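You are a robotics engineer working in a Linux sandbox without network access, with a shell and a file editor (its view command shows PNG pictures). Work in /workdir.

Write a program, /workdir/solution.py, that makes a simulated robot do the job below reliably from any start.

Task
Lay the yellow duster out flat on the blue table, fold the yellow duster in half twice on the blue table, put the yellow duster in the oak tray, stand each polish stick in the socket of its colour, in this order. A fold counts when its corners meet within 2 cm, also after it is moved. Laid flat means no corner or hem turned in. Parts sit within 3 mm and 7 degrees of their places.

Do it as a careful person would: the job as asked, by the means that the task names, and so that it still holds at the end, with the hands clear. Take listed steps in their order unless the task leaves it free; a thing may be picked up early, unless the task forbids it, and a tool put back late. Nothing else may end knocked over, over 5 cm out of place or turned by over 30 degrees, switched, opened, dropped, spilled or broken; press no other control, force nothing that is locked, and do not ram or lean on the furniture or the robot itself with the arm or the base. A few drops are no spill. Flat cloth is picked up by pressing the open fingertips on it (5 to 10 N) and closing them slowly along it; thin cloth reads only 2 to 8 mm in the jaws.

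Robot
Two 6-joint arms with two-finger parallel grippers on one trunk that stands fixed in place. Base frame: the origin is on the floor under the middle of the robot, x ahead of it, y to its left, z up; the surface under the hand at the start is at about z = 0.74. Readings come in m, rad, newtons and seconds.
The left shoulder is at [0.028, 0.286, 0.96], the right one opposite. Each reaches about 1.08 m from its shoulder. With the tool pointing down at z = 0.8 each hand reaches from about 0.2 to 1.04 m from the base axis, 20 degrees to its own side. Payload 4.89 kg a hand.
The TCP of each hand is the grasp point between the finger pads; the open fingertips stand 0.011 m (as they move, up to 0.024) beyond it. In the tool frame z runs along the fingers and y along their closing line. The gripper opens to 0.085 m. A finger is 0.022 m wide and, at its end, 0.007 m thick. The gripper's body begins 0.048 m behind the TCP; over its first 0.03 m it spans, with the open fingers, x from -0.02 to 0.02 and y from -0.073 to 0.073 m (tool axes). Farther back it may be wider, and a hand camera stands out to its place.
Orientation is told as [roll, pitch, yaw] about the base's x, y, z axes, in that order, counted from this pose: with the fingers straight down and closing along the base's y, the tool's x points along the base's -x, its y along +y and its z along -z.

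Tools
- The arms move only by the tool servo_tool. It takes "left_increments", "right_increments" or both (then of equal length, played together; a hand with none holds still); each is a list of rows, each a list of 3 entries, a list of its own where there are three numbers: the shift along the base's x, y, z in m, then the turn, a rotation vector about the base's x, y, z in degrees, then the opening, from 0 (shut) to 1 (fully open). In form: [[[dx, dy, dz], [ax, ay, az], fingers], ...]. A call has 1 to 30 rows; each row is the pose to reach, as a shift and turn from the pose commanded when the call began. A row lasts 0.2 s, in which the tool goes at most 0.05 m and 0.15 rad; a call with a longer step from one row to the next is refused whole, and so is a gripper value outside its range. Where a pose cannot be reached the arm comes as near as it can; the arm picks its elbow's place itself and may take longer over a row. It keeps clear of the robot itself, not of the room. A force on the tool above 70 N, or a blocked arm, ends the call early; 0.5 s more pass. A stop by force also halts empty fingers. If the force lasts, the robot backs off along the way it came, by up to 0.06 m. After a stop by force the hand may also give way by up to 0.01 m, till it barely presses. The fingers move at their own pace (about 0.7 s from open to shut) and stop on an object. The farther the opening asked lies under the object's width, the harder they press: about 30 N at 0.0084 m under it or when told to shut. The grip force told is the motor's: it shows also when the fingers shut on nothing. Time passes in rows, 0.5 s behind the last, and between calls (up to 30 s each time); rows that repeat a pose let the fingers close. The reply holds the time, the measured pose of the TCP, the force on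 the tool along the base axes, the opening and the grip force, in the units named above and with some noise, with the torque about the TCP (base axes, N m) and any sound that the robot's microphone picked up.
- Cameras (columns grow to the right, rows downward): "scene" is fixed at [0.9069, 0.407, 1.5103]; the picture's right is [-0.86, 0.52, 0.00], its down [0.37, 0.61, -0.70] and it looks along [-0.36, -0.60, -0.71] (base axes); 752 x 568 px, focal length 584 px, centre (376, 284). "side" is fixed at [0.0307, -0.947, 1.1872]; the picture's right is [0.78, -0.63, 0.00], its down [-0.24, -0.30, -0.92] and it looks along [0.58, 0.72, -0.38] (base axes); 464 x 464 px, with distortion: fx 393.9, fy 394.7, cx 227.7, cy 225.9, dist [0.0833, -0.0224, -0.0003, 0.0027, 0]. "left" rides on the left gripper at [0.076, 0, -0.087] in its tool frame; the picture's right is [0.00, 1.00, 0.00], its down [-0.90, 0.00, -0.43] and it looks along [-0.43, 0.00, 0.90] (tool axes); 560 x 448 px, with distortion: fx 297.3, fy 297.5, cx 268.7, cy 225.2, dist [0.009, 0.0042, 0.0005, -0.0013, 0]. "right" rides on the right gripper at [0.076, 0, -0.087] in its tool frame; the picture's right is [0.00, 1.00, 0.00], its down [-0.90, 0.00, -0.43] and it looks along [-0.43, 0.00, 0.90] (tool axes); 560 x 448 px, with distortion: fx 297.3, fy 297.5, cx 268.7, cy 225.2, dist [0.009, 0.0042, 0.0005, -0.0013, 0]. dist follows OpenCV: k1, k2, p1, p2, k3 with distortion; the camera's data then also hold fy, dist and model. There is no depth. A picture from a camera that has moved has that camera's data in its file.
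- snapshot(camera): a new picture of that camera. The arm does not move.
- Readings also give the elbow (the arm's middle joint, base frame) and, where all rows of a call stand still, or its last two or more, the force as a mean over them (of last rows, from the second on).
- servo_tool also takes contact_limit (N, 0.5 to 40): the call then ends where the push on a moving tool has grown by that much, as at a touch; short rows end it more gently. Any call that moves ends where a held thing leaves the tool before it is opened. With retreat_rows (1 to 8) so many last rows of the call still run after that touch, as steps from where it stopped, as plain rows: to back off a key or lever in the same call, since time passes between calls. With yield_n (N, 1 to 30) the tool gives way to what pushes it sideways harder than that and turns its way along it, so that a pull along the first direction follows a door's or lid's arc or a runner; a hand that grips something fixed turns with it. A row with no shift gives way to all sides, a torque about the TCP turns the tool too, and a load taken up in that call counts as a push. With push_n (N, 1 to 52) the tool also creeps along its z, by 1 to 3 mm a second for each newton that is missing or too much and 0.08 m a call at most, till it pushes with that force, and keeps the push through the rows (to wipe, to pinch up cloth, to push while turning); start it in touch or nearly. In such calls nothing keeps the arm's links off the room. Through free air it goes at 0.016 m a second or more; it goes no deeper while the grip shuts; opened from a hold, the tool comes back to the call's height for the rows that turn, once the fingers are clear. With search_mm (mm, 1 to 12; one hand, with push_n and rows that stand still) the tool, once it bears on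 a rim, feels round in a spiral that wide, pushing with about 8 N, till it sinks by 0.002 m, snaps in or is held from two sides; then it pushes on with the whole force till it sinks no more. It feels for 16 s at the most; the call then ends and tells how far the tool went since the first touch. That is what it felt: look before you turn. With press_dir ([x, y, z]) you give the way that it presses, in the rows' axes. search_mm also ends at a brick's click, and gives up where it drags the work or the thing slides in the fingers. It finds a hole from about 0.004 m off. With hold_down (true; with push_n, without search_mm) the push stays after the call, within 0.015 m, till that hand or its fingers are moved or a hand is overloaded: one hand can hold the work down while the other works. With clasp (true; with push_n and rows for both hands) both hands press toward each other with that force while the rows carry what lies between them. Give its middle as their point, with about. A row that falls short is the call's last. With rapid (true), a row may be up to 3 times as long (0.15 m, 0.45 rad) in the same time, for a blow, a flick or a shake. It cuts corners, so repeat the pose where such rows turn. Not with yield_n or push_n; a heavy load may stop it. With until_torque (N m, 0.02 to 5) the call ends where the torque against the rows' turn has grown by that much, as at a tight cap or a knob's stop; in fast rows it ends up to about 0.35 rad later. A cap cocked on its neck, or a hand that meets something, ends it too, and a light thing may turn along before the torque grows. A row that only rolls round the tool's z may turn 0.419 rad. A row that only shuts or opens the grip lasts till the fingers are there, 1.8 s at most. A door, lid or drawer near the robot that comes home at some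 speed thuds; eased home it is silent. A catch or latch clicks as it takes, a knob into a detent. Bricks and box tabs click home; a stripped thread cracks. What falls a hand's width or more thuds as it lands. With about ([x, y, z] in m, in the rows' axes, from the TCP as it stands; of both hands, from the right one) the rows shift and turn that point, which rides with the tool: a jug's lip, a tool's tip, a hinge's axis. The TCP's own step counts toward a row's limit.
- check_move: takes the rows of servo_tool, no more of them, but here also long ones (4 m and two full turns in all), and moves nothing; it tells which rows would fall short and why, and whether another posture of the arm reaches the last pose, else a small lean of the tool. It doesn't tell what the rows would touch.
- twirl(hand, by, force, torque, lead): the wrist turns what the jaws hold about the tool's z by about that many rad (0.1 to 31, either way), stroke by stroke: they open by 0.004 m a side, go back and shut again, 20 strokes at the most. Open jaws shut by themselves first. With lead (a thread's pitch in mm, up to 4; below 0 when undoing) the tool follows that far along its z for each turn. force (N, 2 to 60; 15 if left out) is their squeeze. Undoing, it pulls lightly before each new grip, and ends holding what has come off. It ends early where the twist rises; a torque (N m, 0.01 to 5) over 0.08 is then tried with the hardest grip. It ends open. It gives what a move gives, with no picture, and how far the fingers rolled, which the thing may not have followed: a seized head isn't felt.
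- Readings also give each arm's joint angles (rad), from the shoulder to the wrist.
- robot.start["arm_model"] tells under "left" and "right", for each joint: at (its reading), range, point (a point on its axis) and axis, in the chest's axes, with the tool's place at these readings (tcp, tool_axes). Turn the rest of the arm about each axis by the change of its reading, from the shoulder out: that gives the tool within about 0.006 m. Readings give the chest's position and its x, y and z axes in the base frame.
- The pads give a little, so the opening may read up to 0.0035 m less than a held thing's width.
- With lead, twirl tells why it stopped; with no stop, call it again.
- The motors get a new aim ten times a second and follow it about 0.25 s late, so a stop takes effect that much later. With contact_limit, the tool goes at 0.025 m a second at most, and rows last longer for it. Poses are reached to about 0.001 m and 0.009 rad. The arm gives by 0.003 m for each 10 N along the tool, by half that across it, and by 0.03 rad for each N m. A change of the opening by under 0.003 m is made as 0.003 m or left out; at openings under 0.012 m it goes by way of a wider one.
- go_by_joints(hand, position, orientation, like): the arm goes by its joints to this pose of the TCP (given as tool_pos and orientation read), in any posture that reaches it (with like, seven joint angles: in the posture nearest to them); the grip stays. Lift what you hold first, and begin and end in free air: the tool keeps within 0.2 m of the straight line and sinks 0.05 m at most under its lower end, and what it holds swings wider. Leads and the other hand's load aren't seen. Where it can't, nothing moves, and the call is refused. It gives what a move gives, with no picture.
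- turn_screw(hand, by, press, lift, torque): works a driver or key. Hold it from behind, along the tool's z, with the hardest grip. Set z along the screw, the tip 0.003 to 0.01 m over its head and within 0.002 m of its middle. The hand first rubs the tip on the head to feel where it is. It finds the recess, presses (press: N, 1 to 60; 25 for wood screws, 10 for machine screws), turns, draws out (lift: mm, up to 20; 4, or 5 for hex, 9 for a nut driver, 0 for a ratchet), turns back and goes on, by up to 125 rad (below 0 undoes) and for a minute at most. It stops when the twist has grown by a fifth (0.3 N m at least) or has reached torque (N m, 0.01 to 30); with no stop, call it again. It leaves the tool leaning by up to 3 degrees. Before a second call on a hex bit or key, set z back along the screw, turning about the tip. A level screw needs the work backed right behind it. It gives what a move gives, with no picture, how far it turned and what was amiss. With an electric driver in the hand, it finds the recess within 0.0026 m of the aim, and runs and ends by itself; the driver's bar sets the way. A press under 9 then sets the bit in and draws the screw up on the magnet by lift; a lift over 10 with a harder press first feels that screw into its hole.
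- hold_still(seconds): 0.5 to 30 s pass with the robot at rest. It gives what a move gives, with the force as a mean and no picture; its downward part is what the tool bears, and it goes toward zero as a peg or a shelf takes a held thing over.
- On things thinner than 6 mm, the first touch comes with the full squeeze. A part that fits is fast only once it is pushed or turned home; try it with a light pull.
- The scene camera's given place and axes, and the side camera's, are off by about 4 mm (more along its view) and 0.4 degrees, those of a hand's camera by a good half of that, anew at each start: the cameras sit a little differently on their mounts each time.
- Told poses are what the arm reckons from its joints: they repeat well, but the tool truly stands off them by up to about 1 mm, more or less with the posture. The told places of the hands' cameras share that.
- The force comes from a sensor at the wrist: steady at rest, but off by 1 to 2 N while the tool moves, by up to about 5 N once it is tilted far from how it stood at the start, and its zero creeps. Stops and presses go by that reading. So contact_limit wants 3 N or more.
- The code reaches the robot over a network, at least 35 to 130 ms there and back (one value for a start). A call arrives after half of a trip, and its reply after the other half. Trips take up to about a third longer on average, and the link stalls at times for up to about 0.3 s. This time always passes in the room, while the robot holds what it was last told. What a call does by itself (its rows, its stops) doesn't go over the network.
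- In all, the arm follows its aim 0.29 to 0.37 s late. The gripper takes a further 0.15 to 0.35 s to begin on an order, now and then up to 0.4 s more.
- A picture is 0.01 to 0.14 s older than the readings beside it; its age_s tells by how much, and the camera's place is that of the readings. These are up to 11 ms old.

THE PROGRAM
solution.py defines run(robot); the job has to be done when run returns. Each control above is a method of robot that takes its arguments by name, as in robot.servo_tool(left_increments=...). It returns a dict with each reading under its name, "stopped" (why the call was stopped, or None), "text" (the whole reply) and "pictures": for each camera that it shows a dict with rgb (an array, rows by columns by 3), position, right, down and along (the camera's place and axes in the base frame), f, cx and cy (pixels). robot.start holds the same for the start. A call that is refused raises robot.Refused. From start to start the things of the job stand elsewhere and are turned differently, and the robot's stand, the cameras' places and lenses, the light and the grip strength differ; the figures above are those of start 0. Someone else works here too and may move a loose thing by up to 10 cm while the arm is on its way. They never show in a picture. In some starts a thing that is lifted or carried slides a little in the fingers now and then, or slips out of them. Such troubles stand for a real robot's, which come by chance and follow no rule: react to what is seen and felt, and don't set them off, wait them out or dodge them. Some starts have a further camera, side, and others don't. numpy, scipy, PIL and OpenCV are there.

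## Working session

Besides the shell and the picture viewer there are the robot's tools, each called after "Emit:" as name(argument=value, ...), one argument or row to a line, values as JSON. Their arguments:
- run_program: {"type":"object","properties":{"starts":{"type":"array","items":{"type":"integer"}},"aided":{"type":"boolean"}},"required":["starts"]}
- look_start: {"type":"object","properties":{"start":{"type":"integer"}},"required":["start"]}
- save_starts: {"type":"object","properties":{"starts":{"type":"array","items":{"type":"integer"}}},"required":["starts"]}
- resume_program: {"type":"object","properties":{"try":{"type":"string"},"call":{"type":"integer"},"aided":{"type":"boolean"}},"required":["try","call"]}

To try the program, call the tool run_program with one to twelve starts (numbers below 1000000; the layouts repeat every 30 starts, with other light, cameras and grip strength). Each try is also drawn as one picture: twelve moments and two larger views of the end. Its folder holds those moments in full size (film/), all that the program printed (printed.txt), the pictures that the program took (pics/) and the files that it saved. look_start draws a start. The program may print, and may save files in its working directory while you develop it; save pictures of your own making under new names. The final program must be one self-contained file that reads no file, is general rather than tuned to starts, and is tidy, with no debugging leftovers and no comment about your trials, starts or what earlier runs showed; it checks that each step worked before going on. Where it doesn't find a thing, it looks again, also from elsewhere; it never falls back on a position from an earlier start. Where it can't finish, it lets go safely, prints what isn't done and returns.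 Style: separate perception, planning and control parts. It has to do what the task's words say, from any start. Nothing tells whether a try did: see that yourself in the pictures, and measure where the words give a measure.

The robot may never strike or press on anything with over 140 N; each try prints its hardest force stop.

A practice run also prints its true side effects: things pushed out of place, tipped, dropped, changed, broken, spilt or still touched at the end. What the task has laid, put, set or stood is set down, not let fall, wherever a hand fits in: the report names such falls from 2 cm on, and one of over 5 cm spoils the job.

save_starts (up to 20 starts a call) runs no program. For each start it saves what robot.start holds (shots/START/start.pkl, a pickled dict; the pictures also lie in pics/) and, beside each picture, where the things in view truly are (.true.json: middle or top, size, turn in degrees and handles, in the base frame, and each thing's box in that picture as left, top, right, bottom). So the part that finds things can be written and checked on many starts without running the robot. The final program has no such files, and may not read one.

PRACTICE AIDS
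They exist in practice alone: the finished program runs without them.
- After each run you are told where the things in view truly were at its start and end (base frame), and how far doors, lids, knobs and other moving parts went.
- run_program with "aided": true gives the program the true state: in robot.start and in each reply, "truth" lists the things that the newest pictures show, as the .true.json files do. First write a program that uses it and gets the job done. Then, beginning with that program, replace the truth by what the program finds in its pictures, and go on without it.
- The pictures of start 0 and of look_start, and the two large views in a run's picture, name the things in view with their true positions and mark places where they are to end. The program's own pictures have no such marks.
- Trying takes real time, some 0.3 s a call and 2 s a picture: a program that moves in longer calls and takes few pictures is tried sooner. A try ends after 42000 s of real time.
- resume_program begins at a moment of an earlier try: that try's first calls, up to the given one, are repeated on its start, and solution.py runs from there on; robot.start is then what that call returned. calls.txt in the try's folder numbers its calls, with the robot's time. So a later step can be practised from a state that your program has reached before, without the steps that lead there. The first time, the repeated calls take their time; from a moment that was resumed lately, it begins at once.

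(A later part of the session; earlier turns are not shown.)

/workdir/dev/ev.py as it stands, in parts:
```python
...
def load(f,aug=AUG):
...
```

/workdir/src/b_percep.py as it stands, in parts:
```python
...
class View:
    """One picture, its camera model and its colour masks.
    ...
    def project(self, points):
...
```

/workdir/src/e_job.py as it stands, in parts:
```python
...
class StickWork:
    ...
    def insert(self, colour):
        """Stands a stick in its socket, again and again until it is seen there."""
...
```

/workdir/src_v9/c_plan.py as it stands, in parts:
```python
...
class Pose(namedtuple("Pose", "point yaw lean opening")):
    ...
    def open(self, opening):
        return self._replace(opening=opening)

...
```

```bash
cd /workdir && head -c 29500 src/c_plan.py
```

```text
# ---------------------------------------------------------------------------------------------
# Planning
# ---------------------------------------------------------------------------------------------

class Pose(namedtuple("Pose", "point yaw lean opening")):
    """Where the shut fingertips are, the hand's turn about the vertical, its lean as a level rotation vector,
    and the opening of the jaws."""

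    @property
    def axes(self):
        return Rotation.from_rotvec(flat(self.lean)).as_matrix() @ turn(UP, self.yaw) @ TOOL_DOWN

    @property
    def tcp(self):
        return self.point - SHUT_TIPS * self.axes[:, 2]

    @property
    def height(self):
        return self.point[2] - TABLE_Z

    @property
    def closing(self):
        return across(toward(self.yaw))

    def moved(self, shift=(0.0, 0.0), rise=0.0):
        return self._replace(point=self.point + flat(shift) + rise * UP)

    def at(self, place, height):
        return self._replace(point=above(place, height))

    def open(self, opening):
        return self._replace(opening=opening)

    def blend(self, other, share):
        return Pose(*(a + (b - a) * share for a, b in zip(self[:3], other[:3])), other.opening)


NO_LEAN, PRESSING_LEAN, LAYING_LEAN = np.zeros(2), 0.6, 0.75
Hold = namedtuple("Hold", "place closing still")        # still points to the finger that is to stay where it is


def pose_with_axes(point, axes, opening, yaw_near):
    lean = unit(np.cross(-UP, axes[:, 2])) * np.arccos(np.clip(-axes[2, 2], -1, 1))
    yaw = heading(-(Rotation.from_rotvec(-lean).as_matrix() @ axes)[:, 0])
    return Pose(point, yaw_near + wrap(yaw - yaw_near), lean[:2], opening)


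def tip_retreat(opening):
    """How far the fingertips stand behind their shut place; they swing on links of 57 mm."""
    return 0.05715 - np.sqrt(0.05715 ** 2 - (opening / 2 - 0.0055) ** 2)


def shoulder_pan(hand, pose):
    wrist = pose.tcp - TOOL_LENGTH * pose.axes[:, 2] - SHOULDER[hand]
    return heading(wrist) + SIDE[hand] * np.arcsin(WRIST_OFFSET / max(norm(wrist[:2]), WRIST_OFFSET))


def wrist_joints(hand, pose):
    """The arm's three wrist joints, from the forearm's end to the tool."""
    sideways = flat(across(toward(shoulder_pan(hand, pose))))
    third = pose.tcp - TOOL_LENGTH * pose.axes[:, 2]
    second = third - WRIST_LINK * unit(np.cross(pose.axes[:, 2], sideways))
    return second + WRIST_OFFSET * SIDE[hand] * sideways, second, third


def reach_to_spare(hand, pose):
    """By how much the arm reaches a pose, with its wrist in range and off the table; negative if it does not."""
    pan, wrist = shoulder_pan(hand, pose), wrist_joints(hand, pose)[0]
    span = norm(wrist - SHOULDER[hand])
    return min(UPPER_ARM + FOREARM - 0.02 - span, span - 0.16, wrist[2] - TABLE_Z - 0.13,
               0.95 - abs(pose.axes[:2, 2] @ across(toward(pan))), WRIST_RANGE - abs(pose.yaw - pan))


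def arm_body(hand, pose):
    """Centres and radii of balls that cover the arm, the gripper and its camera."""
    first, second, third = wrist_joints(hand, pose)
    line, inward, link = first - SHOULDER[hand], second - first, unit(third - second)
    ahead = min((UPPER_ARM ** 2 - FOREARM ** 2 + line @ line) / (2 * norm(line)), UPPER_ARM)
    elbow = (SHOULDER[hand] + unit(line) * ahead
             + unit(UP - unit(line) * unit(line)[2]) * np.sqrt(UPPER_ARM ** 2 - ahead ** 2))
    jaws, tool = pose.axes[:, 1] * (0.03 + 0.3 * pose.opening), pose.axes[:, 2]
    knuckles, camera = pose.tcp - 0.055 * tool, pose.tcp + pose.axes @ CAMERA_PLACE
    limbs = [(SHOULDER[hand] + inward, elbow + inward, 0.06), (elbow + inward, elbow, 0.06), (elbow, first, 0.048),
             (first - 0.2 * inward, second, 0.045), (second - 0.02 * link, third, 0.045),
             (third - 0.02 * tool, knuckles - 0.04 * tool, 0.045), (knuckles - jaws, knuckles + jaws, 0.025),
             (knuckles, camera, 0.03)]
    return np.vstack([np.linspace(a, b, 10) for a, b, _ in limbs]), np.repeat([radius for *_, radius in limbs], 10)


def arm_gap(poses):
    """The least distance between the two arms in these poses."""
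    (left, left_radii), (right, right_radii) = (arm_body(hand, poses[hand]) for hand in HANDS)
    return (norm(left[:, None] - right) - left_radii[:, None] - right_radii).min()


def can_follow(ways):
    """Whether the arms reach all waypoints and keep clear of each other along the ways."""
    if any(reach_to_spare(hand, pose) < 0 for hand, way in ways.items() for pose in way):
        return False
    steps = range(len(ways["left"]) - 1) if len(ways) == 2 else ()
    return all(arm_gap({hand: way[k].blend(way[k + 1], share) for hand, way in ways.items()}) > 0.022
               for k in steps for share in (0, 0.5, 1))


def can_work(ways, most_lean):
    """Whether the arms can follow ways on the table, where the hands must not lean far."""
    return can_follow(ways) and all(norm(pose.lean) < most_lean + 0.02 for way in ways.values() for pose in way)


def leaning(hand, pose, most=0.9, axis=None):
    """The pose leaned toward the shoulder, or away, as little as the arm needs, about a given axis if so; or None."""
    axis = across(unit(SHOULDER[hand][:2] - pose.point[:2])) if axis is None else axis
    for angle in sorted(np.arange(-most, most + 1e-6, 0.03), key=abs):
        if reach_to_spare(hand, leaned := pose._replace(lean=pose.lean + axis * angle)) > 0:
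            return leaned
    return None


def reaching(hand, pose):
    return leaning(hand, pose) or pose


def nearer_hand(place):
    return min(HANDS, key=lambda hand: norm(place - SHOULDER[hand][:2]))


def rest_pose(hand):
    return Pose(np.array([0.42, 0.55 * SIDE[hand], TABLE_Z + 0.32]), 0.0, NO_LEAN, FULL_OPENING)


def look_pose(hand, place, distance, yaw):
    """The pose from which the hand camera sees a place from this far, as steeply as the arm allows, and its slant."""
    outward = across(unit(SHOULDER[hand][:2] - place))
    for slant in np.arange(0, 1.0, 0.04):
        pose = Pose(np.zeros(3), yaw, across(toward(yaw)) * -np.arcsin(CLEAR_SIGHT[0]) + outward * slant, FULL_OPENING)
        camera = above(place, 0) - distance * pose.axes @ CLEAR_SIGHT
        pose = pose._replace(point=camera - pose.axes @ (CAMERA_PLACE - SHUT_TIPS * UP))
        if reach_to_spare(hand, pose) > 0:
            break
    return pose, slant


def best_look_pose(hand, place, distance, yaw_now):
    options = [look_pose(hand, place, distance, yaw) for yaw in (0, -np.pi / 2, np.pi / 2)]
    return min(options, key=lambda option: option[1] + 0.06 * abs(option[0].yaw - yaw_now))[0]


def half_turn(hand, place, along=None):
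    """Two yaws, half a turn apart and within the wrist's range; square to a direction if one is given."""
    first = shoulder_pan(hand, Pose(above(place, 0), 0, NO_LEAN, 0)) - np.pi / 2
    if along is not None:
        first += wrap(heading(along) - first, np.pi / 2)
    return first, first + np.pi


def survey_places(table):
    middle, size = table.mean(0), np.ptp(table, axis=0)
    return [middle + size * share for share in ((-0.2, 0.25), (0.2, 0.25), (0.2, -0.25), (-0.2, -0.25))]


# The duster

PINCH_OPENING, DEEP_OPENING, CREASE_OPENING, DRAG_OPENING = 0.046, 0.056, 0.036, 0.03
PINCH_PUSH, DEEP_PUSH, CREASE_PUSH = 7, 10, 5       # take the top layer, both layers of the strip, the second crease
HANG_HEIGHT, OVERHANG = 0.4, 0.06


class Lane(namedtuple("Lane", "near middle reach")):
    """The strip, from the table's near edge on, in which the duster is laid out and folded.

    reach tells how far into it both hands get.
    """

    LENGTH, HALF_WIDTH, SPAN = 0.45, 0.23, 0.26

    def at(self, run, offset=0.0):
        return np.array([self.near + run, self.middle + offset])

    @property
    def home(self):
        """Where the duster is turned and folded."""
        return self.at(max(self.reach / 2, 0.185))

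    @property
    def facing(self):
        """The heading at which both hands best take a hem; in a short lane the far arm gets the nearer end."""
        return -0.6 * np.sign(self.middle) * (self.reach < self.LENGTH - 0.06)

    def border(self, margin=0.0, beyond=0.0):
        length = self.LENGTH + beyond
        return box(self.at(length / 2), AHEAD, length + 2 * margin, 2 * (self.HALF_WIDTH + margin))

    def for_span(self, span):
        """The lane shifted so that hands which are closer together need not reach farther."""
        slack = max(self.SPAN - span, 0) / 2 * (self.reach < self.LENGTH)
        return self._replace(middle=self.middle - np.clip(self.middle, -slack, slack))


def plan_lane(table, tray, stand):
    """The lane most nearly ahead of the robot that is free of the tray and the stand."""
    (near, right), (_, left) = table.min(0), table.max(0)
    taken = np.vstack([tray.border(), stand.border()])[:, 1]
    middles = [y for y in np.arange(right + Lane.HALF_WIDTH, left - Lane.HALF_WIDTH, 0.01)
               if not taken.min() - Lane.HALF_WIDTH < y < taken.max() + Lane.HALF_WIDTH]
    if not middles:
        raise Trouble("there is no room to lay the duster out")
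    lane = Lane(near, min(middles, key=lambda y: abs(y - np.clip(0, right + 0.42, left - 0.42))), Lane.LENGTH)
    while lane.reach > 0.25 and not can_work(track_ways(track_over_edge(lane)[-2:], Lane.SPAN), LAYING_LEAN):
        lane = lane._replace(reach=lane.reach - 0.01)
    return lane


def splay(offset):
    """The lean that keeps a hand's wrist off its partner's; offset leads from their middle to the hand."""
    return across(unit(offset)) * 4 * max(0, 0.1 - norm(offset))


def press_poses(holds, opening, yaws):
    """Poses with both open fingertips on the table at each hold, or None; they may only lean about the closing line."""
    middle, poses = np.mean([hold.place for hold in holds.values()], 0), {}
    for hand, hold in holds.items():
        yaw = yaws[hand] + wrap(heading(hold.closing) - np.pi / 2 - yaws[hand], np.pi)
        lean = hold.closing * (splay(hold.place - middle) @ hold.closing)
        poses[hand] = leaning(hand, Pose(above(hold.place, 0), yaw, lean, opening), PRESSING_LEAN, hold.closing)
    feasible = None not in poses.values() and can_follow({hand: [pose] * 2 for hand, pose in poses.items()})
    return poses if feasible else None


def carry_pose(hand, middle, offset, height, yaw, lean=NO_LEAN):
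    return reaching(hand, Pose(above(middle + offset, height), yaw, lean + splay(offset), 0))


def cameras_out(facing):
    """The yaws of two hands side by side that close along the heading which they face."""
    return {hand: facing - SIDE[hand] * np.pi / 2 for hand in HANDS}


def facing_of(left, right):
    """The heading that two hands at these places face."""
    return wrap(heading(left - right) - np.pi / 2)


def hold_at_tip(outline, tip, closing, partner=None):
    """The hold nearest to a tip with both fingertips on the cloth, closing as nearly as wanted; or None.

    The finger toward a partner hold stays where it is, since the cloth between the two cannot give.
    """
    spots = Grid(tip.place, 0.05, 0.002).places.reshape(-1, 2)
    options = []
    for swing in np.radians(np.arange(-180, 180, 22.5)):
        line = toward(heading(closing) + swing)
        pads = [line * reach + across(line) * edge
                for reach in (0, PINCH_OPENING + FINGER_THICKNESS) for edge in (-0.009, 0.009)]
        good = spots[np.min([outline.depth(spots + pad) for pad in pads], 0) > 0.005]
        if len(good):
            spot = good[np.argmin(norm(good - tip.place))]
            still = line * (partner is not None and line @ unit(partner - spot) > 0.3)
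            hold = Hold(spot + line * (PINCH_OPENING + FINGER_THICKNESS) / 2, line, still)
            options.append((norm(spot - tip.place) + 0.02 * abs(wrap(swing, np.pi)), hold))
    return min(options, key=lambda option: option[0])[1] if options else None


def pair_merit(outline, a, b):
    """How much two tips look like the ends of one of the duster's hems."""
    span = norm(a.place - b.place)
    straight = np.exp(-(outline.bow(a.index, b.index) / 0.027) ** 2)
    hem = straight * min(span / CLOTH_SIDE, 1) / (1 + 0.3 * outline.roughness(a.place, b.place, 0.04) ** 2)
    return (a.merit * b.merit * (0.6 + 0.6 * hem) + 0.15 * (a.merit + b.merit) + 0.3 * span
            + hem * (0.15 + 1.2 * max(a.merit, b.merit) ** 2) - 8 * max(0, span - CLOTH_SIDE - 0.02))


def is_near(place, places, reach):
    return any(norm(place - other) < reach for other in places)


def hem_pairs(outline, held, missed, turn_cost):
    """Pairs of tips for the right and the left hand, the most promising first.

    The two places that were held last count for less, and so does any place where a pinch missed.
    """
    pairs = [(a, b) for a, b in permutations(outline.tips, 2)
             if len(outline.stretch(a.index, b.index)) <= len(outline.points) / 2]
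    for tip, sense in product(outline.tips, (1, -1)):
        if tip.merit > 0.35:
            pairs.append((tip, outline.hem_end(tip, sense))[::sense])

    def rank(pair):
        return (turn_cost * (abs(facing_of(pair[1].place, pair[0].place)) > 1.4) - pair_merit(outline, *pair)
                + 0.5 * all(is_near(tip.place, held, 0.09) for tip in pair)
                + 0.3 * sum(is_near(tip.place, missed, 0.05) for tip in pair))

    return sorted((pair for pair in pairs if norm(pair[0].place - pair[1].place) > 0.13), key=rank)[:12]


def clear_of(place, obstacles, margin):
    return all(depth_in(border, place) < -margin for border in obstacles)


def carrying_yaws(hands):
    return cameras_out(0) if len(hands) == 2 else dict.fromkeys(hands, 0.0)


def swing_ways(start, place, height):
    """Ways that lift the cloth and bring it over a place; two hands turn about their middle to face ahead."""
    places = {hand: pose.point[:2] for hand, pose in start.items()}
    middle, yaws = np.mean(list(places.values()), 0), carrying_yaws(start)
    angle = -facing_of(**places) if len(start) == 2 else 0
    return {hand: [carry_pose(hand, middle + (place - middle) * share, turned(places[hand] - middle, angle * share),
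                              min(height, 0.3 + share), pose.yaw + (yaws[hand] - pose.yaw) * share)
                   for share in (0, 1 / 3, 2 / 3, 1)] for hand, pose in start.items()}


def track_ways(track, span, hands=HANDS, trail=0.0):
    """Ways along a track of places and heights for one hand, or for two that are a span apart.

    trail leans low hands so that their fingers point back along the cloth.
    """
    ways = {hand: [carry_pose(hand, place, LEFTWARD * SIDE[hand] * span / 2, height, yaw,
                              LEFTWARD * trail * (height < FOLD_HEIGHT)) for place, height in track]
            for hand, yaw in carrying_yaws(hands).items()}
    return {hand: [pose.at(pose.point, max(pose.height, 0.012 * np.sin(norm(pose.lean)))) for pose in way]
            for hand, way in ways.items()}


Lift = namedtuple("Lift", "holds poses")


def pair_lift(outline, right, left, lane):
    """The lift by two tips, or None if the arms cannot do it.

    The fingers close across the hem and the same face stays up: turning it over would leave the hem folded in.
    """
    closing = across(unit(left.place - right.place))
    holds = {"left": hold_at_tip(outline, left, closing, right.place),
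             "right": hold_at_tip(outline, right, closing, left.place)}
    if None in holds.values() or abs(facing := facing_of(holds["left"].place, holds["right"].place)) > 1.75:
        return None
    poses = press_poses(holds, PINCH_OPENING, cameras_out(facing))
    if poses is None:
        return None
    shut = {hand: pose.moved(holds[hand].still * PINCH_OPENING / 2).open(0) for hand, pose in poses.items()}
    ways = swing_ways(shut, lane.at(0.05), HANG_HEIGHT)
    return Lift(holds, poses) if can_follow({hand: [poses[hand], shut[hand], *ways[hand]] for hand in HANDS}) else None


def one_hand_lifts(outline, missed, loose_side):
    """The ways of lifting the duster by one tip, the most promising first, and at last by its middle.

    loose_side points to the duster's own corners if it is folded.
    """
    tips = sorted(outline.tips,
                  key=lambda tip: 2 * is_near(tip.place, missed, 0.05) - tip.merit - 6 * tip.place @ loose_side)
    holds = [hold_at_tip(outline, tip, side) for tip in tips for side in tip.sides]
    for hold in filter(None, holds + [Hold(outline.place, closing, np.zeros(2)) for closing in (LEFTWARD, AHEAD)]):
        hand = nearer_hand(hold.place)
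        if poses := press_poses({hand: hold}, PINCH_OPENING, {hand: 0}):
            yield Lift({hand: hold}, poses)


def side_toward(along, wanted):
    """Of the four sides of a square with this axis, the one that faces most nearly the wanted way."""
    return max((turned(along, k * np.pi / 2) for k in range(4)), key=wanted.dot)


def laying_track(start, direction, profile):
    """Places and heights along which hanging cloth is lowered and drawn out; profile lists (run, height)."""
    return [(start + direction * run, height) for run, height in profile]


def track_over_edge(lane):
    """Down in front of the table, then low across it: its edge strips out corners and hems that are turned in."""
    return laying_track(lane.at(0), AHEAD, [(-OVERHANG, HANG_HEIGHT), (-OVERHANG, 0.05), (0, 0.03),
                                            (lane.reach, 0.03), (lane.reach, 0.005)])


def track_aslant(lane, hand):
    """Down at 45 degrees and across the lane, so that the duster's two ends lie one to each hand."""
    start, end = lane.at(0.06, -0.14 * SIDE[hand]), lane.at(lane.reach - 0.03, 0.18 * SIDE[hand])
    return laying_track(start, end - start, [(0, HANG_HEIGHT), (0.8, 0.05), (1, 0.03), (1, 0.005)])


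def drag_ways(spots, centre, shift, angle):
    """Ways for hands that press on spots of the duster, shift it and turn it about a centre; None if they cannot."""
    middle = np.mean(list(spots.values()), 0)
    facing = facing_of(**spots) if len(spots) == 2 else 0
    ways = {hand: [carry_pose(hand, centre + shift * share + turned(middle - centre, angle * share),
                              turned(spot - middle, angle * share), 0, facing + angle * share).open(DRAG_OPENING)
                   for share in np.linspace(0, 1, 2 + int(abs(angle) / 0.3))] for hand, spot in spots.items()}
    return ways if can_work(ways, PRESSING_LEAN) else None


def plan_slide(outline, shift):
    """Ways that press on the duster as near its two leading corners as they can, so that it is drawn; or None."""
    direction = unit(shift)
    inner = outline.points + unit(outline.place - outline.points) * 0.05
    right, left = sorted((inner[np.argmax(inner @ (direction + side * across(direction)))] for side in (1, -1)),
                         key=LEFTWARD.dot)
    middle = (left + right) / 2
    for back in np.arange(0, 0.13, 0.03):
        spots = {"left": left - back * direction, "right": right - back * direction}
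        if all(outline.depth(spot) > 0.01 for spot in spots.values()) and (ways := drag_ways(spots, middle, shift, 0)):
            return ways
    spot = inner[np.argmin(norm(inner - middle))]
    return drag_ways({nearer_hand(spot): spot}, spot, shift, 0)


def plan_turn(outline, angle, goal, has_room):
    """Ways for two pressing hands that bring the duster to a goal and turn it by as much of an angle as they can."""
    options = []
    for facing in np.linspace(-1.2, 1.2, 13):
        line = outline.place + np.outer(np.arange(0.16, -0.16, -0.005), across(toward(facing)))
        line = [spot for spot in line[outline.depth(line) > 0.027] if has_room(spot)]
        if line and (span := norm(line[0] - line[-1])) > 0.13:
            for part in {np.clip(angle, -limit - facing, limit - facing) for limit in (1.2, 0.7, 0.2)}:
                if part * np.sign(angle) >= min(abs(angle), 0.7):
                    options.append((max(abs(angle - part), 0.5) - 3 * span, {"left": line[0], "right": line[-1]}, part))
    ways = (drag_ways(spots, outline.place, goal - outline.place, part)
            for _, spots, part in sorted(options, key=lambda option: option[0]))
    return next(filter(None, ways), None)


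def smoothing_strokes(outline):
    """A hand and its way for each corner: out along the diagonal, just over the cloth, which lays a curl down."""
    strokes = []
    for corner in outline.frame():
        hand, outward = nearer_hand(corner), unit(corner - outline.place)
        yaw = wrap(heading(outward) + np.pi / 2, np.pi)
        way = [reaching(hand, Pose(above(corner + outward * run, 0.005), yaw, NO_LEAN, 0.014))
               for run in (-0.055, 0.012)]
        strokes.append((hand, [pose.moved(rise=0.018 * np.sin(norm(pose.lean))) for pose in way]))
    return sorted(strokes, key=lambda stroke: stroke[0])


FOLD_HEIGHT = 0.155
TOP_CORNER = LEFTWARD - AHEAD                       # points to the flat duster's corner that both folds leave on top
EDGE_PROFILE = [(0.05, 0.2), (-0.075, 0.2), (-0.075, 0.04), (0, 0.02), (0.17, 0.011)]
TRAY_PROFILE = [(-0.21, 0.27), (-0.14, 0.23), (-0.14, FOLD_HEIGHT), (-0.1, 0.14), (-0.04, 0.12), (0.0, 0.085),
                (0.04, 0.046), (0.065, 0.027)]
FIRST_TRAIL, SECOND_TRAIL = 0.5, 0.25               # bent layers slide on each other; a trailing tool bends them less
RIDGE_HEIGHT, CLAMP_HEIGHT = 0.03, 0.009
SCOOP_TRAIL, SCOOP_OPENING, SCOOP_DEPTH = 0.8, 0.03, 0.014


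def next_crease(outline, wanted):
    """The middle of the next crease and its direction: across a strip, and as nearly the wanted one as may be."""
    frame = outline.frame()
    middles = (frame + np.roll(frame, -1, 0)) / 2
    lines = middles - np.roll(middles, 2, 0)
    return frame.mean(0), unit(max((line for line in lines if norm(line) < 1.3 * norm(lines).min()), key=wanted.dot))


def first_fold_holds(outline):
    middle, line = next_crease(outline, LEFTWARD)
    return {hand: Hold(outline.edge_point(middle, line * side) - line * side * 0.016, across(line), np.zeros(2))
            for hand, side in SIDE.items()}


class Clamp(namedtuple("Clamp", "roll yaw")):
    """A hold on a crease, leaning along it to the left by roll and turned by yaw.

    The roll stays the same while the crease is carried, or the pads would twist the layers.
    """

    def pose(self, place, height, facing, trail=0.0):
        ahead = toward(facing)
        tilt = turn(flat(across(ahead)), trail) @ turn(flat(-ahead), self.roll)
        axes = tilt @ turn(UP, facing + self.yaw) @ TOOL_DOWN
        return pose_with_axes(above(place, height), axes, 0, facing + self.yaw)

    def swing(self, start, facing, end, height):
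        """The way that lifts a crease at one place and turns it to face ahead over another."""
        return [self.pose(start + (end - start) * share, height, facing * (1 - share))
                for share in (0, 1 / 3, 2 / 3, 1)]

    def scoop_pose(self, place, facing, opening):
        """The pose, leaning out over a crease, in which the lower fingertip is at a place and just off the table."""
        pose = self.pose(place, 0.001 + FINGER_THICKNESS * np.sin(SCOOP_TRAIL), facing, SCOOP_TRAIL)
        upward = pose.axes[:, 1] * np.sign(pose.axes[2, 1])
        point = pose.point + tip_retreat(opening) * pose.axes[:, 2] + upward * max(opening, 0.01) / 2
        return pose._replace(point=point, opening=opening).moved(rise=FINGER_WIDTH / 2 * abs(pose.axes[2, 0]))


SecondFold = namedtuple("SecondFold", "hand pinch clamps way place")


def plan_second_fold(outline, lane, tray):
    """Holds along the second crease, the way that lays the strip over the table's edge, and where it will lie; or None.

    The first hold is at the first crease, where a pinch takes both layers. The edge presses the halves together.
    """
    middle, line = next_crease(outline, AHEAD)
    facing, spots = heading(-across(line)), np.linspace(outline.edge_point(middle, line) - line * 0.021, middle, 3)
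    hands = sorted(HANDS, key=lambda hand: hand != nearer_hand(middle))
    for shift, roll, hand, side in product((0.11, 0.05, 0.0), (0, 0.15, -0.15, 0.3, -0.3), hands, (1, -1)):
        clamp = Clamp(roll, side * np.pi / 2)
        track = laying_track(lane.at(0, shift * np.sign(tray.place[1] - lane.middle)), AHEAD, EDGE_PROFILE)
        pinch = clamp.pose(spots[0], 0, facing).open(DEEP_OPENING)
        clamps = [clamp.pose(spot, CLAMP_HEIGHT, facing).open(CREASE_OPENING) for spot in spots[1:]]
        way = [*clamp.swing(spots[-1], facing, *track[0]),
               *(clamp.pose(place, height, 0, SECOND_TRAIL * (height < FOLD_HEIGHT)) for place, height in track[1:]),
               clamp.pose(*track[-1], 0)]
        if can_follow({hand: [pinch, *clamps, *way]}):
            return SecondFold(hand, pinch, clamps, way, track[-1][0] - AHEAD * CLOTH_SIDE / 5)
    return None


class Scoop(namedtuple("Scoop", "hand clamp approach closing lifted inward trail")):
    """How a hand gets one finger under the raised second crease, shuts the other square onto it and lifts it.

    A fingertip that moved along the top layer would drag it off the others.
    """

    def way_into(self, tray):
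        """The way on which the hanging duster is drawn into the tray over a rim."""
        direction = side_toward(tray.along, self.inward)
        return [self.clamp.pose(place, height, heading(direction), self.trail * (height < FOLD_HEIGHT))
                for place, height in laying_track(tray.place, direction, TRAY_PROFILE)]


def plan_scoop(outline, tray):
    """The scoop with the least roll that an arm can do, its camera clear of the table; or None."""
    outward = side_toward(outline.along, AHEAD)
    place, facing = outline.edge_point(outline.place, outward) - outward * SCOOP_DEPTH, heading(outward)
    rolls, sideways = sorted(np.arange(-0.7, 0.71, 0.1), key=abs), unit(LEFTWARD * (tray.place - place))
    for trail, roll, hand, inward, side in product((SCOOP_TRAIL, 0.3), rolls, HANDS[::-1], (sideways, AHEAD), (1, -1)):
        clamp = Clamp(roll, side * np.pi / 2)
        closing = [clamp.scoop_pose(place, facing, opening) for opening in (SCOOP_OPENING, 0.025, 0.02, 0.015, 0)]
        scoop = Scoop(hand, clamp, closing[0].moved(outward * 0.028), closing,
                      clamp.pose(place - outward * 0.06, 0.2, facing), inward, trail)
        if roll * side > -0.25 and can_follow({hand: [scoop.approach, scoop.lifted, *scoop.way_into(tray)]}):
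            return scoop
    return None


def crease_corner_hold(outline):
    """The hold across the second crease at the duster's centre, where its layers cannot slide on each other."""
    outward = side_toward(outline.along, AHEAD)
    corner = outline.edge_point(outline.place + outward * 0.04, across(outward)) - across(outward) * 0.018
    return Hold(outline.edge_point(corner, outward) - outward * 0.004, outward, -outward)


# The sticks

GRIP_HEIGHT, STICK_OPENING = 0.033, 0.046


def stick_pose(place, yaw, tilt, height=GRIP_HEIGHT, opening=STICK_OPENING):
    """The pose whose pads meet an upright stick; tilt leans the hand about its closing line."""
    pose = Pose(np.zeros(3), yaw, across(toward(yaw)) * tilt, opening)
    return pose._replace(point=above(place, height + 0.011) + 0.011 * pose.axes[:, 2])


def room_for_fingers(pose, things):
    """The least gap between the open fingers and the points of other things."""
    if not len(things):
        return 1.0
    reach = pose.closing * (pose.opening / 2 + 0.008)
    return gap_to_segment(things, pose.point[:2] - reach, pose.point[:2] + reach).min() - 0.013


def plan_stick_grasp(hand, place, things, yaw_wanted, most_tilt=0.7):
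    """The yaw and tilt with which a hand takes an upright stick with room for its fingers, and their cost; or None."""
    options = []
    for yaw in np.radians(np.arange(-120, 121, 15)):
        tilt = next((t for t in -np.arange(0, most_tilt + 1e-6, 0.05)
                     if reach_to_spare(hand, stick_pose(place, yaw, t).moved(rise=0.08)) > 0), None)
        if tilt is not None:
            cramped = max(0, 0.015 - room_for_fingers(stick_pose(place, yaw, tilt), things))
            options.append((100 * cramped + abs(tilt) + 0.05 * abs(yaw - yaw_wanted), yaw, tilt))
    return min(options, default=None)


def plan_set_down(hand, places, yaw, tilt, things):
    """The first of the places where a stick held at this tilt can be stood, with the pose for it; or None."""
    for place in places:
        for swing in np.radians((0, 20, -20, 45, -45, 70, -70, 90, -90)):
            pose = stick_pose(place, yaw + swing, tilt)
            body = [place + toward(pose.yaw) * np.sin(tilt) * back for back in (0, 0.2)]
            roomy = not len(things) or abs(tilt) < 0.5 or gap_to_segment(things, *body).min() > 0.06
            if roomy and min(reach_to_spare(hand, pose), reach_to_spare(hand, pose.moved(rise=0.08))) > 0:
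                return place, pose
    return None


def free_places(table, things, keep_out):
    """Places on the table where a stick can stand and be taken again."""
    low, high = table.min(0) + 0.045, table.max(0) - (0.1, 0.045)
    places = map(np.array, product(*(np.arange(a, b, 0.02) for a, b in zip(low, high))))
    return [place for place in places
            if clear_of(place, keep_out, 0) and (not len(things) or norm(things - place).min() > 0.06)]


def spare_over(hand, place):
    """The reach that is left when the hand carries an upright stick over a place."""
    return reach_to_spare(hand, stick_pose(pla
```

```bash
cd /workdir && cat dev/ev.py | head -70; (EVERY=2 python3 dev/ev.py 082) 2>&1 | grep -i false | head
```

```text
# perception evaluation over saved starts (and logged runs): python3 dev/ev.py shots|RUN...
import sys,glob,json,os; import cv2,numpy as np
from multiprocessing import Pool
cv2.setNumThreads(1)
exec(open('src/a_head.py').read()+open('src/b_percep.py').read())
TB={}; ORDER={}
for n in range(30):
    for f in glob.glob('shots/%d/pics/*.true.json'%n):
        for t in json.load(open(f))['things']:
            if t['name']=='blue table': TB[n]=np.array(t['top'][:2])
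AUG=int(os.environ.get('AUG',0))
def load(f,aug=AUG):
    d=json.load(open(f[:-4]+'.json')); d['rgb']=cv2.imread(f)[...,::-1].copy()
    if aug:
        import zlib; g=np.random.default_rng(zlib.crc32(f.encode())+aug); x=np.float32(d['rgb']); m=(x[...,2]>1.03*x[...,0])&(x[...,2]>45); u=np.median(x[m],0) if m.sum()>500 else np.array([115,128,147.])
        br,tint,ex=g.uniform(.08,.45),g.uniform(-.13,.04),np.exp(g.uniform(np.log(75),np.log(180))); want=ex*np.exp([-br/2-tint/2,0,br/2-tint/2])
        d['rgb']=np.uint8(np.clip(x*want/u,0,255))
    T=d.get('truth') if 'runs' in f else json.load(open(f[:-4]+'.true.json'))['things']
    n=int(f.split('start')[1].split('/')[0]) if 'runs' in f else int(f.split('/')[1])
    return View(d,fingers=True),{t['name']:t for t in T or []},box(TB[n%30]+[.006,0],AHEAD,.668,1.21),d['rgb']
def seen(v,pts,others,most=.6):
    p=np.int32(v.project(pts)); h,w=v.clear.shape
    if (p<6).any() or (p>[w-7,h-7]).any() or norm(v.slant(pts.mean(0)[:2]))>most: return False
    s=v.silhouette(pts)
    if (grown(s,3)&~v.clear).any(): return False
    return not any((v.silhouette(o)&s).sum()>.04*s.sum() for o in others)
def one(f):
    v,T,table,_=load(f); R=[]
    if not T: return R
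    S={c:T[c+' polish stick'] for c in COLOURS if c+' polish stick' in T}
    B={c:standing_stick(np.array(t['centre'][:2]),t['centre'][2]-.77) for c,t in S.items()}
    held=any(t['centre'][2]>.79 for t in S.values())
    st=T.get('polish stick stand'); mid=np.array(st['centre'][:2]) if st else table.mean(0)+[-.01,-.29]; al=toward(np.radians(st['yaw'] if st else -90))
    stand=Stand(mid,al,{c:mid+al*(k-1.5)*SOCKET_PITCH for k,c in enumerate(COLOURS)}); hgt=v.origin[2]-.74
    cl=T.get('yellow duster'); aloft=cl and cl['top_z']>.83
    if aloft: return R
    inn={c:c in S and norm(stand.sockets[c]-S[c]['centre'][:2])<.005 and S[c]['centre'][2]<.785 for c in COLOURS}
    for c in COLOURS:
        if not held and not inn[c]:
            s=find_stick(v,c,table,stand); e=norm(s.place-S[c]['centre'][:2]) if s and c in S else 9
            near=cl and c in S and norm(np.array(cl['centre'][:2])-S[c]['centre'][:2])<.16
            if s and (e>.014 or (s.axis is not None)!=(S[c].get('tilt',0)>40)): R.append(('stick',c,'FALSE',s.fit,s.place,e))
            elif c in S and not near and seen(v,B[c],[b for k,b in B.items() if k!=c]): R.append(('stick',c,'ok' if s else 'miss',s.fit if s else 0,np.array(S[c]['centre'][:2]),e))
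        if hgt<.42:
            s=find_socket(v,c,table); e=norm(s.place-stand.sockets[c]) if s else 9
            if s and e>.012: R.append(('socket',c,'FALSE',s.fit,s.place,e))
            elif st and seen(v,filled_socket(stand.sockets[c]),[b for k,b in B.items() if k!=c or not inn[c]],.15 if inn[c] else .35) and not (held and inn[c]):
                R.append(('filled' if inn[c] else 'socket',c,'miss' if not s else 'ok' if s.filled==inn[c] else 'STATE',s.fit if s else 0,stand.sockets[c],e))
    if st and not held and not any(inn.values()) and hgt<.45 and seen(v,np.vstack([socket_ring(p) for p in stand.sockets.values()]),B.values(),.45):
        s=find_stand(v,table); e=max(norm(s.sockets[c]-stand.sockets[c]) for c in COLOURS) if s else 9; R.append(('stand','','miss' if not s else 'ok' if e<.012 else 'FALSE',1,mid,e))
    if (t:=T.get('oak tray')) and not held:
        c=np.array(t['centre'][:2]); pts=np.array([above(p,h) for p in box(c,toward(np.radians(t['yaw'])),.22,.22) for h in (0,.028)])
        s=find_tray(v,table); e=norm(s.place-c) if s else 9
        if s and e>.015 or seen(v,pts,B.values(),.45): R.append(('tray','','miss' if not s else 'ok' if e<.015 else 'FALSE',1,c,e))
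    if cl and 'runs' in f and .28<hgt and norm(v.slant(np.array(cl['centre'][:2])))<.3:
        t=T.get('oak tray') or T.get('duster tray'); tray=Tray(np.array(t.get('centre',t.get('top'))[:2]),toward(np.radians(t['yaw']))) if t else Tray(np.zeros(2),AHEAD)
        a,b=find_cloth(v,table,tray),find_cloth(load(f,0)[0],table,tray) if AUG else None
        if not a or b and b.whole:
            e=max(np.abs([depth_in(b.points,p) for p in a.points[::3]]).max(),np.abs([depth_in(a.points,p) for p in b.points[::3]]).max()) if a else 9
            R.append(('cloth','','miss' if not a else 'ok' if e<.006 else 'FALSE',1,np.array(cl['centre'][:2]),e))
    return [(f,*r) for r in R]
def crops(bad,out='v/a.jpg',half=.06):
    ims=[]
    for f,kind,c,res,fit,p,e in bad[:24]:
        v,T,_,rgb=load(f); h=.22 if kind=='cloth' else .16 if kind in('tray','stand') else half; g=Grid(p,h,h/75)
        im=np.uint8(v.on_grid(rgb,g,.028))[...,::-1].copy(); o=(im*.25).astype(np.uint8)
        for k,col in(('warm',(40,90,140)),('white',(255,255,255)),('yellow',(0,255,255)),('red',(0,0,255)),('green',(0,255,0)),('blue',(255,120,0))): o[v.from_above(v.masks[k]&(k!='blue' or v.strength[k]>16),g,.028)]=col
        im=np.hstack([im,o]); cv2.putText(im,'%s %s %s %s'%(f.split('/')[1][-4:]+('' if 'shots' in f else f.split('/')[2][:4]),kind,c,res),(2,12),0,.42,(0,255,255),1); ims.append(im)
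    if not ims: return
    ims+=[ims[0]*0]*(-len(ims)%4); cv2.imwrite(out,np.vstack([np.hstack(ims[i:i+4]) for i in range(0,len(ims),4)]))
stick blue {'ok': 44, 'FALSE': 3} fit [0.89 0.92 0.96] err [2.4 5.8]
```

View /workdir/v/a.jpg

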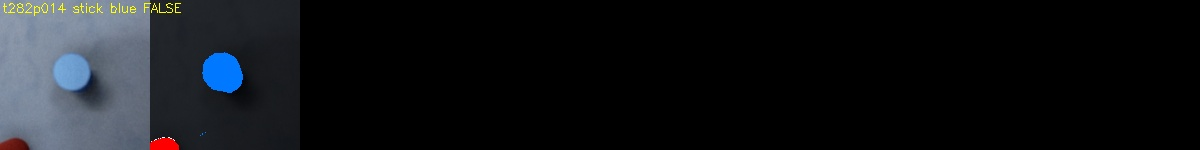

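```bash
cd /workdir && grep -hE "stick blue|shift blue|STOP|set down|grasp" runs/082_start282/log.txt | cut -c1-210 | head -30; grep -hc "STOP" runs/082_start*/log.txt | tr '\n' ' '; grep -h "STOP" runs/082_start*/log.txt | sed 's/^\[[^]]*\] //' | cut -c1-60 | sort | uniq -c
```

```text
[ 33.7|  34|22] grasp left 0.026 37.9
[ 36.8|  37|24] set down [0.248, 0.1, 0.2]
[ 43.1|  44|30] stick blue [[0.764, 0.198], None, 0.984] [[0.764, 0.2, 0.77], 0]
[ 43.1|  46|30] shift blue left [[0.764, 0.198, 0.773], 0.0, [0.0, -0.0], 0.046] [0.76, 0.315] 0.046
[ 49.9|  50|33] grasp left 0.026 37.6
[ 51.6|  52|34] STOP row 5 (left hand): the held thing left the tool
[ 57.6|  57|40] stick blue [[0.778, 0.257], [-0.337, -0.941], 0.961] [[0.779, 0.259, 0.753], 90]
[ 66.3|  63|43] grasp left 0.026 37.7
[ 70.9|  67|44] STOP row 20 (left hand): the held thing left the tool
[ 75.1|  71|47] stick blue [[0.758, 0.236], None, 0.972] [[0.756, 0.237, 0.77], 180]
[ 75.1|  71|47] shift blue left [[0.758, 0.236, 0.773], 0.0, [0.0, -0.0], 0.046] [0.76, 0.315] 0.006
[ 83.1|  77|50] grasp left 0.026 37.8
[ 86.2|  79|52] set down [0.896, 0.02, -0.6]
[ 90.4|  83|56] stick blue [[0.759, 0.313], None, 0.977] [[0.759, 0.315, 0.77], 180]
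[ 98.5|  89|61] grasp left 0.026 37.9
[102.0|  92|63] set down [0.1, -0.048, 0.3]
[115.0| 102|72] grasp left 0.026 37.7
[121.6| 108|74] set down [0.452, -0.052, -0.1]
[612.0|1104|266] stick blue [[0.759, 0.312], None, 0.981] [[0.759, 0.315, 0.77], 180]
[612.0|1105|266] shift blue left [[0.759, 0.312, 0.773], 0.0, [0.0, -0.0], 0.046] [0.66, 0.195] 0.006
[619.0|1109|269] grasp left 0.026 37.7
[622.7|1112|271] set down [-0.196, -0.148, 0.2]
[630.0|1117|275] stick blue [[0.66, 0.195], None, 0.983] None
[641.4|1124|279] grasp right 0.026 38.4
[676.1|1150|297] grasp left 0.026 37.8
[679.0|1153|299] set down [0.548, 0.1, 0.3]
[697.7|1164|307] grasp right 0.026 38.0
[725.3|1185|323] grasp left 0.026 38.1
[729.4|1189|325] set down [-0.048, -0.3, -0.1]
[747.6|1199|333] grasp right 0.026 38.4
0 0 2 1 3 2 0 4 3 0 3 3      18 STOP row 10 (right hand): it sank and bears again, or is hel
      1 STOP row 2 (right hand): the held thing left the tool
      1 STOP row 20 (left hand): the held thing left the tool
      1 STOP row 5 (left hand): the held thing left the tool
```

```bash
cd /workdir && sed -n '/^def passes/,$p' src/c_plan.py; python3 - <<'EOF'
import json,glob
for f in sorted(glob.glob('runs/082_start282/p00*.json'))[6:9]:
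    for t in json.load(open(f))['truth']:
        if t['name'].startswith('blue p'): print(f[-14:],t)
EOF
for f in runs/0[4-9]*/log.txt; do if grep -qE "^\[.*stick .*, (90|180|8[0-9]|9[0-9])\]$" $f; then echo "== $f"; grep -E "stick .*, (90|180|8[0-9]|9[0-9])\]$|left the tool" $f | cut -c1-150 | head -6; fi; done
```

```text
def passes(start, end, things):
    return len(things) > 0 and gap_to_segment(things, start, end).min() < 0.05


def carrying_height(start, end, things, sticks):
    """How far a stick is raised on its way: no more than it takes to clear what is near."""
    return 0.09 if passes(start, end, sticks) else 0.046 if passes(start, end, things) else 0.006


def socket_look_pose(hand, socket, yaw):
    """The pose, with a held stick clear of the others, in which the hand camera is right over a socket."""
    return reaching(hand, stick_pose(socket + toward(yaw) * CAMERA_PLACE[0], yaw, 0).moved(rise=0.085))


def way_to_socket(pose, socket, yaw, things):
    """Just off the table toward the socket for as far as nothing is near, and then up."""
    start = pose.point[:2]
    shares = [share for share in np.linspace(0, 1, 30)
              if not passes(start, start + (socket - start) * share, things)]
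    last = pose.moved((socket - start) * max(shares, default=0))._replace(yaw=yaw if shares else pose.yaw)
    return [pose.moved(rise=0.006), last.moved(rise=0.006), last.moved(rise=0.085)]


def plan_righting(stick, things):
    """Hand, grasp pose and tilt after a quarter turn for a lying stick, the roomiest first.

    The hand leans by 30 degrees toward the end that will be on top, and by 60 degrees the other way once it stands.
    """
    options = []
    for hand, end, whole_turns in product(HANDS, (1, -1), (0, 1, -1)):
        top = stick.axis * end
        yaw = heading(-top) + 2 * np.pi * whole_turns
        pose = stick_pose(stick.place + top * 0.012, yaw, -np.pi / 6, height=0.006)
        if min(reach_to_spare(hand, pose), reach_to_spare(hand, pose.moved(rise=0.1))) > 0:
            options.append((min(room_for_fingers(pose, things), 0.02) - 0.002 * abs(yaw), hand, pose))
    return [(hand, pose, np.pi / 3) for _, hand, pose in sorted(options, key=lambda option: -option[0])]

p007_left.json {'name': 'blue polish stick', 'centre': [0.764, 0.2, 0.77], 'size': [0.026, 0.026, 0.06], 'yaw': -19.0, 'tilt': 0, 'foot_top_z': [0.74, 0.8]}
p008_left.json {'name': 'blue polish stick', 'centre': [0.764, 0.2, 0.77], 'size': [0.026, 0.026, 0.06], 'yaw': -19.0, 'tilt': 0, 'foot_top_z': [0.74, 0.8]}
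p009_left.json {'name': 'blue polish stick', 'centre': [0.764, 0.2, 0.77], 'size': [0.026, 0.026, 0.06], 'yaw': -19.0, 'tilt': 0, 'foot_top_z': [0.74, 0.8]}
== runs/059_start122/log.txt
[ 92.6|  83|57] STOP row 5 (left hand): the held thing left the tool
[ 98.4|  87|61] stick green [[0.904, 0.511], [-0.996, -0.086], 0.935] [[0.903, 0.509, 0.753], 90]
[122.8| 106|72] stick green [[0.614, 0.255], None, 0.95] [[0.616, 0.254, 0.77], 180]
[141.4| 119|81] stick green [[0.641, -0.107], None, 0.971] [[0.641, -0.106, 0.77], 180]
[152.3| 127|87] STOP row 5 (left hand): the held thing left the tool
== runs/059_start149/log.txt
[619.2|1212|252] STOP row 15 (right hand): the held thing left the tool
[629.1|1220|260] stick red [[0.72, -0.167], [0.84, -0.543], 0.934] [[0.72, -0.165, 0.753], 90]
[655.6|1240|270] stick red [[0.73, -0.12], None, 0.955] [[0.731, -0.121, 0.77], 180]
== runs/061_start157/log.txt
[431.6| 763|202] STOP row 4 (right hand): the held thing left the tool
[437.9| 768|209] stick green [[0.639, -0.414], [0.155, -0.988], 0.947] [[0.639, -0.412, 0.753], 90]
== runs/061_start178/log.txt
[ 55.7|  41|33] STOP row 6 (right hand): the held thing left the tool
[ 70.7|  53|41] STOP row 20 (right hand): the held thing left the tool
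[ 80.4|  60|48] stick white [[0.677, -0.533], [0.973, -0.231], 0.98] [[0.675, -0.534, 0.753], 90]
== runs/068_start192/log.txt
[1453.5|3353|568] STOP row 1 (right hand): the held thing left the tool
[1468.0|3363|577] stick green [[0.653, -0.227], [-0.025, 1.0], 0.97] [[0.653, -0.228, 0.753], 90]
== runs/081_start240/log.txt
[ 50.9|  53|33] STOP row 6 (left hand): the held thing left the tool
[ 56.8|  59|39] stick red [[0.776, 0.17], [-0.488, -0.873], 0.922] [[0.779, 0.169, 0.753], 90]
[ 75.9|  77|48] stick red [[0.742, 0.132], None, 0.911] [[0.743, 0.134, 0.77], 180]
[ 94.1|  95|57] stick red [[0.524, 0.261], None, 0.938] [[0.526, 0.26, 0.77], 180]
[491.6| 903|222] STOP row 3 (right hand): the held thing left the tool
[500.5| 911|230] stick white [[0.779, -0.079], [0.983, -0.181], 0.971] [[0.778, -0.077, 0.753], 90]
== runs/082_start282/log.txt
[ 51.6|  52|34] STOP row 5 (left hand): the held thing left the tool
[ 57.6|  57|40] stick blue [[0.778, 0.257], [-0.337, -0.941], 0.961] [[0.779, 0.259, 0.753], 90]
[ 70.9|  67|44] STOP row 20 (left hand): the held thing left the tool
[ 75.1|  71|47] stick blue [[0.758, 0.236], None, 0.972] [[0.756, 0.237, 0.77], 180]
[ 90.4|  83|56] stick blue [[0.759, 0.313], None, 0.977] [[0.759, 0.315, 0.77], 180]
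[612.0|1104|266] stick blue [[0.759, 0.312], None, 0.981] [[0.759, 0.315, 0.77], 180]
```

```bash
cd /workdir && for r in 059_start122 059_start149 061_start157 061_start178 068_start192 081_start240; do echo "== $r"; grep -E -B5 "stick .*, (90)\]$" runs/$r/log.txt | cut -c1-160; done; sed -n 32,37p runs/082_start282/calls.txt | cut -c1-250; python3 - <<'EOF'
import json,glob,cv2,numpy as np,sys
sys.path.insert(0,'/workdir'); import solution as S
ims=[]
for r in '059_start122 059_start149 061_start157 061_start178 068_start192 081_start240 082_start282'.split():
  for f in sorted(glob.glob('runs/%s/p*.json'%r)):
    d=json.load(open(f))
    for t in d['truth'] or []:
        if 'polish stick' in t['name'] and t.get('tilt')==90 and d['position'][2]<1.05:
            d['rgb']=cv2.imread(f[:-4]+'png'); v=S.View(d); x,y=np.int32(v.project(t['centre']))
            if 50<x<510 and 50<y<398: ims.append(cv2.resize(d['rgb'][y-50:y+50,x-50:x+50],None,fx=3,fy=3,interpolation=cv2.INTER_CUBIC))
ims=ims[:8]; ims+=[ims[0]*0]*(-len(ims)%4); cv2.imwrite('v/a.jpg',np.vstack([np.hstack(ims[i:i+4]) for i in range(0,len(ims),4)]))
EOF
```

```text
== 059_start122
[ 80.8|  76|51] stick red [[0.88, 0.757], None, 0.874] [[0.879, 0.755, 0.77], 0]
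[ 83.2|  77|53] stick green [[0.88, 0.487], None, 0.918] [[0.879, 0.485, 0.77], 0]
[ 83.2|  78|53] shift green left [[0.88, 0.487, 0.773], 0.0, [0.0, -0.0], 0.046] [0.58, 0.755] 0.046
[ 91.0|  82|56] grasp left 0.026 27.1
[ 92.6|  83|57] STOP row 5 (left hand): the held thing left the tool
[ 98.4|  87|61] stick green [[0.904, 0.511], [-0.996, -0.086], 0.935] [[0.903, 0.509, 0.753], 90]
== 059_start149
[595.0|1197|243] set down [0.248, -0.052, 0.8]
[603.2|1202|247] stick red [[0.671, 0.186], None, 0.965] [[0.67, 0.185, 0.77], 0]
[615.2|1209|251] grasp right 0.026 24.4
[619.2|1212|252] STOP row 15 (right hand): the held thing left the tool
[622.2|1214|255] socket red [-0.035, 0.105] 0.927 False [[0.72, -0.165, 0.753], 90]
[629.1|1220|260] stick red [[0.72, -0.167], [0.84, -0.543], 0.934] [[0.72, -0.165, 0.753], 90]
== 061_start157
[421.7| 756|195] socket green [-1.222, -2.699] 0.966 False [[0.573, -0.379, 0.77], 0]
[423.6| 758|197] stick green [[0.573, -0.382], None, 0.905] [[0.573, -0.379, 0.77], 0]
[428.5| 761|200] grasp right 0.026 32.4
[431.6| 763|202] STOP row 4 (right hand): the held thing left the tool
[434.3| 765|205] socket green [-0.058, -0.159] 0.97 False [[0.639, -0.412, 0.753], 90]
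[437.9| 768|209] stick green [[0.639, -0.414], [0.155, -0.988], 0.947] [[0.639, -0.412, 0.753], 90]
== 061_start178
[ 55.7|  41|33] STOP row 6 (right hand): the held thing left the tool
[ 59.5|  44|37] stick white [[0.745, -0.052], None, 0.946] [[0.744, -0.054, 0.77], 0]
[ 59.5|  45|37] shift white right [[0.745, -0.052, 0.773], 0.0, [0.0, -0.0], 0.046] [0.72, -0.545] 0.046
[ 65.9|  49|40] grasp right 0.026 26.1
[ 70.7|  53|41] STOP row 20 (right hand): the held thing left the tool
[ 80.4|  60|48] stick white [[0.677, -0.533], [0.973, -0.231], 0.98] [[0.675, -0.534, 0.753], 90]
== 068_start192
[1429.6|3338|559] socket green [0.531, -2.146] 0.909 False [[0.55, 0.321, 0.77], 0]
[1436.3|3342|562] stick green [[0.549, 0.322], None, 0.977] [[0.55, 0.321, 0.77], 0]
[1447.2|3348|566] grasp right 0.026 44.2
[1453.5|3353|568] STOP row 1 (right hand): the held thing left the tool
[1456.9|3356|571] socket green [0.357, 0.011] 0.91 False [[0.653, -0.228, 0.753], 90]
[1468.0|3363|577] stick green [[0.653, -0.227], [-0.025, 1.0], 0.97] [[0.653, -0.228, 0.753], 90]
== 081_start240
[ 40.7|  44|27] stick blue [[0.625, 0.261], None, 0.987] [[0.628, 0.26, 0.77], 0]
[ 43.2|  47|29] stick red [[0.792, 0.107], None, 0.93] [[0.795, 0.106, 0.77], 0]
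[ 43.2|  47|29] shift red left [[0.792, 0.107, 0.773], 0.0, [0.0, -0.0], 0.046] [0.525, 0.26] 0.046
[ 49.0|  51|32] grasp left 0.026 21.5
[ 50.9|  53|33] STOP row 6 (left hand): the held thing left the tool
[ 56.8|  59|39] stick red [[0.776, 0.17], [-0.488, -0.873], 0.922] [[0.779, 0.169, 0.753], 90]
--
[479.2| 893|215] socket white [-0.089, 0.235] 0.983 False [[0.884, -0.379, 0.77], 0]
[481.7| 895|217] stick white [[0.884, -0.381], None, 0.983] [[0.884, -0.379, 0.77], 0]
[487.5| 899|220] grasp right 0.026 22.3
[491.6| 903|222] STOP row 3 (right hand): the held thing left the tool
[494.6| 905|225] socket white [-0.086, 0.286] 0.984 False [[0.778, -0.077, 0.753], 90]
[500.5| 911|230] stick white [[0.779, -0.079], [0.983, -0.181], 0.971] [[0.778, -0.077, 0.753], 90]
32 47.8 s servo_tool
33 49.9 s servo_tool
34 51.6 s servo_tool
35 53.2 s servo_tool
36 54.1 s servo_tool
37 55.7 s servo_tool
```

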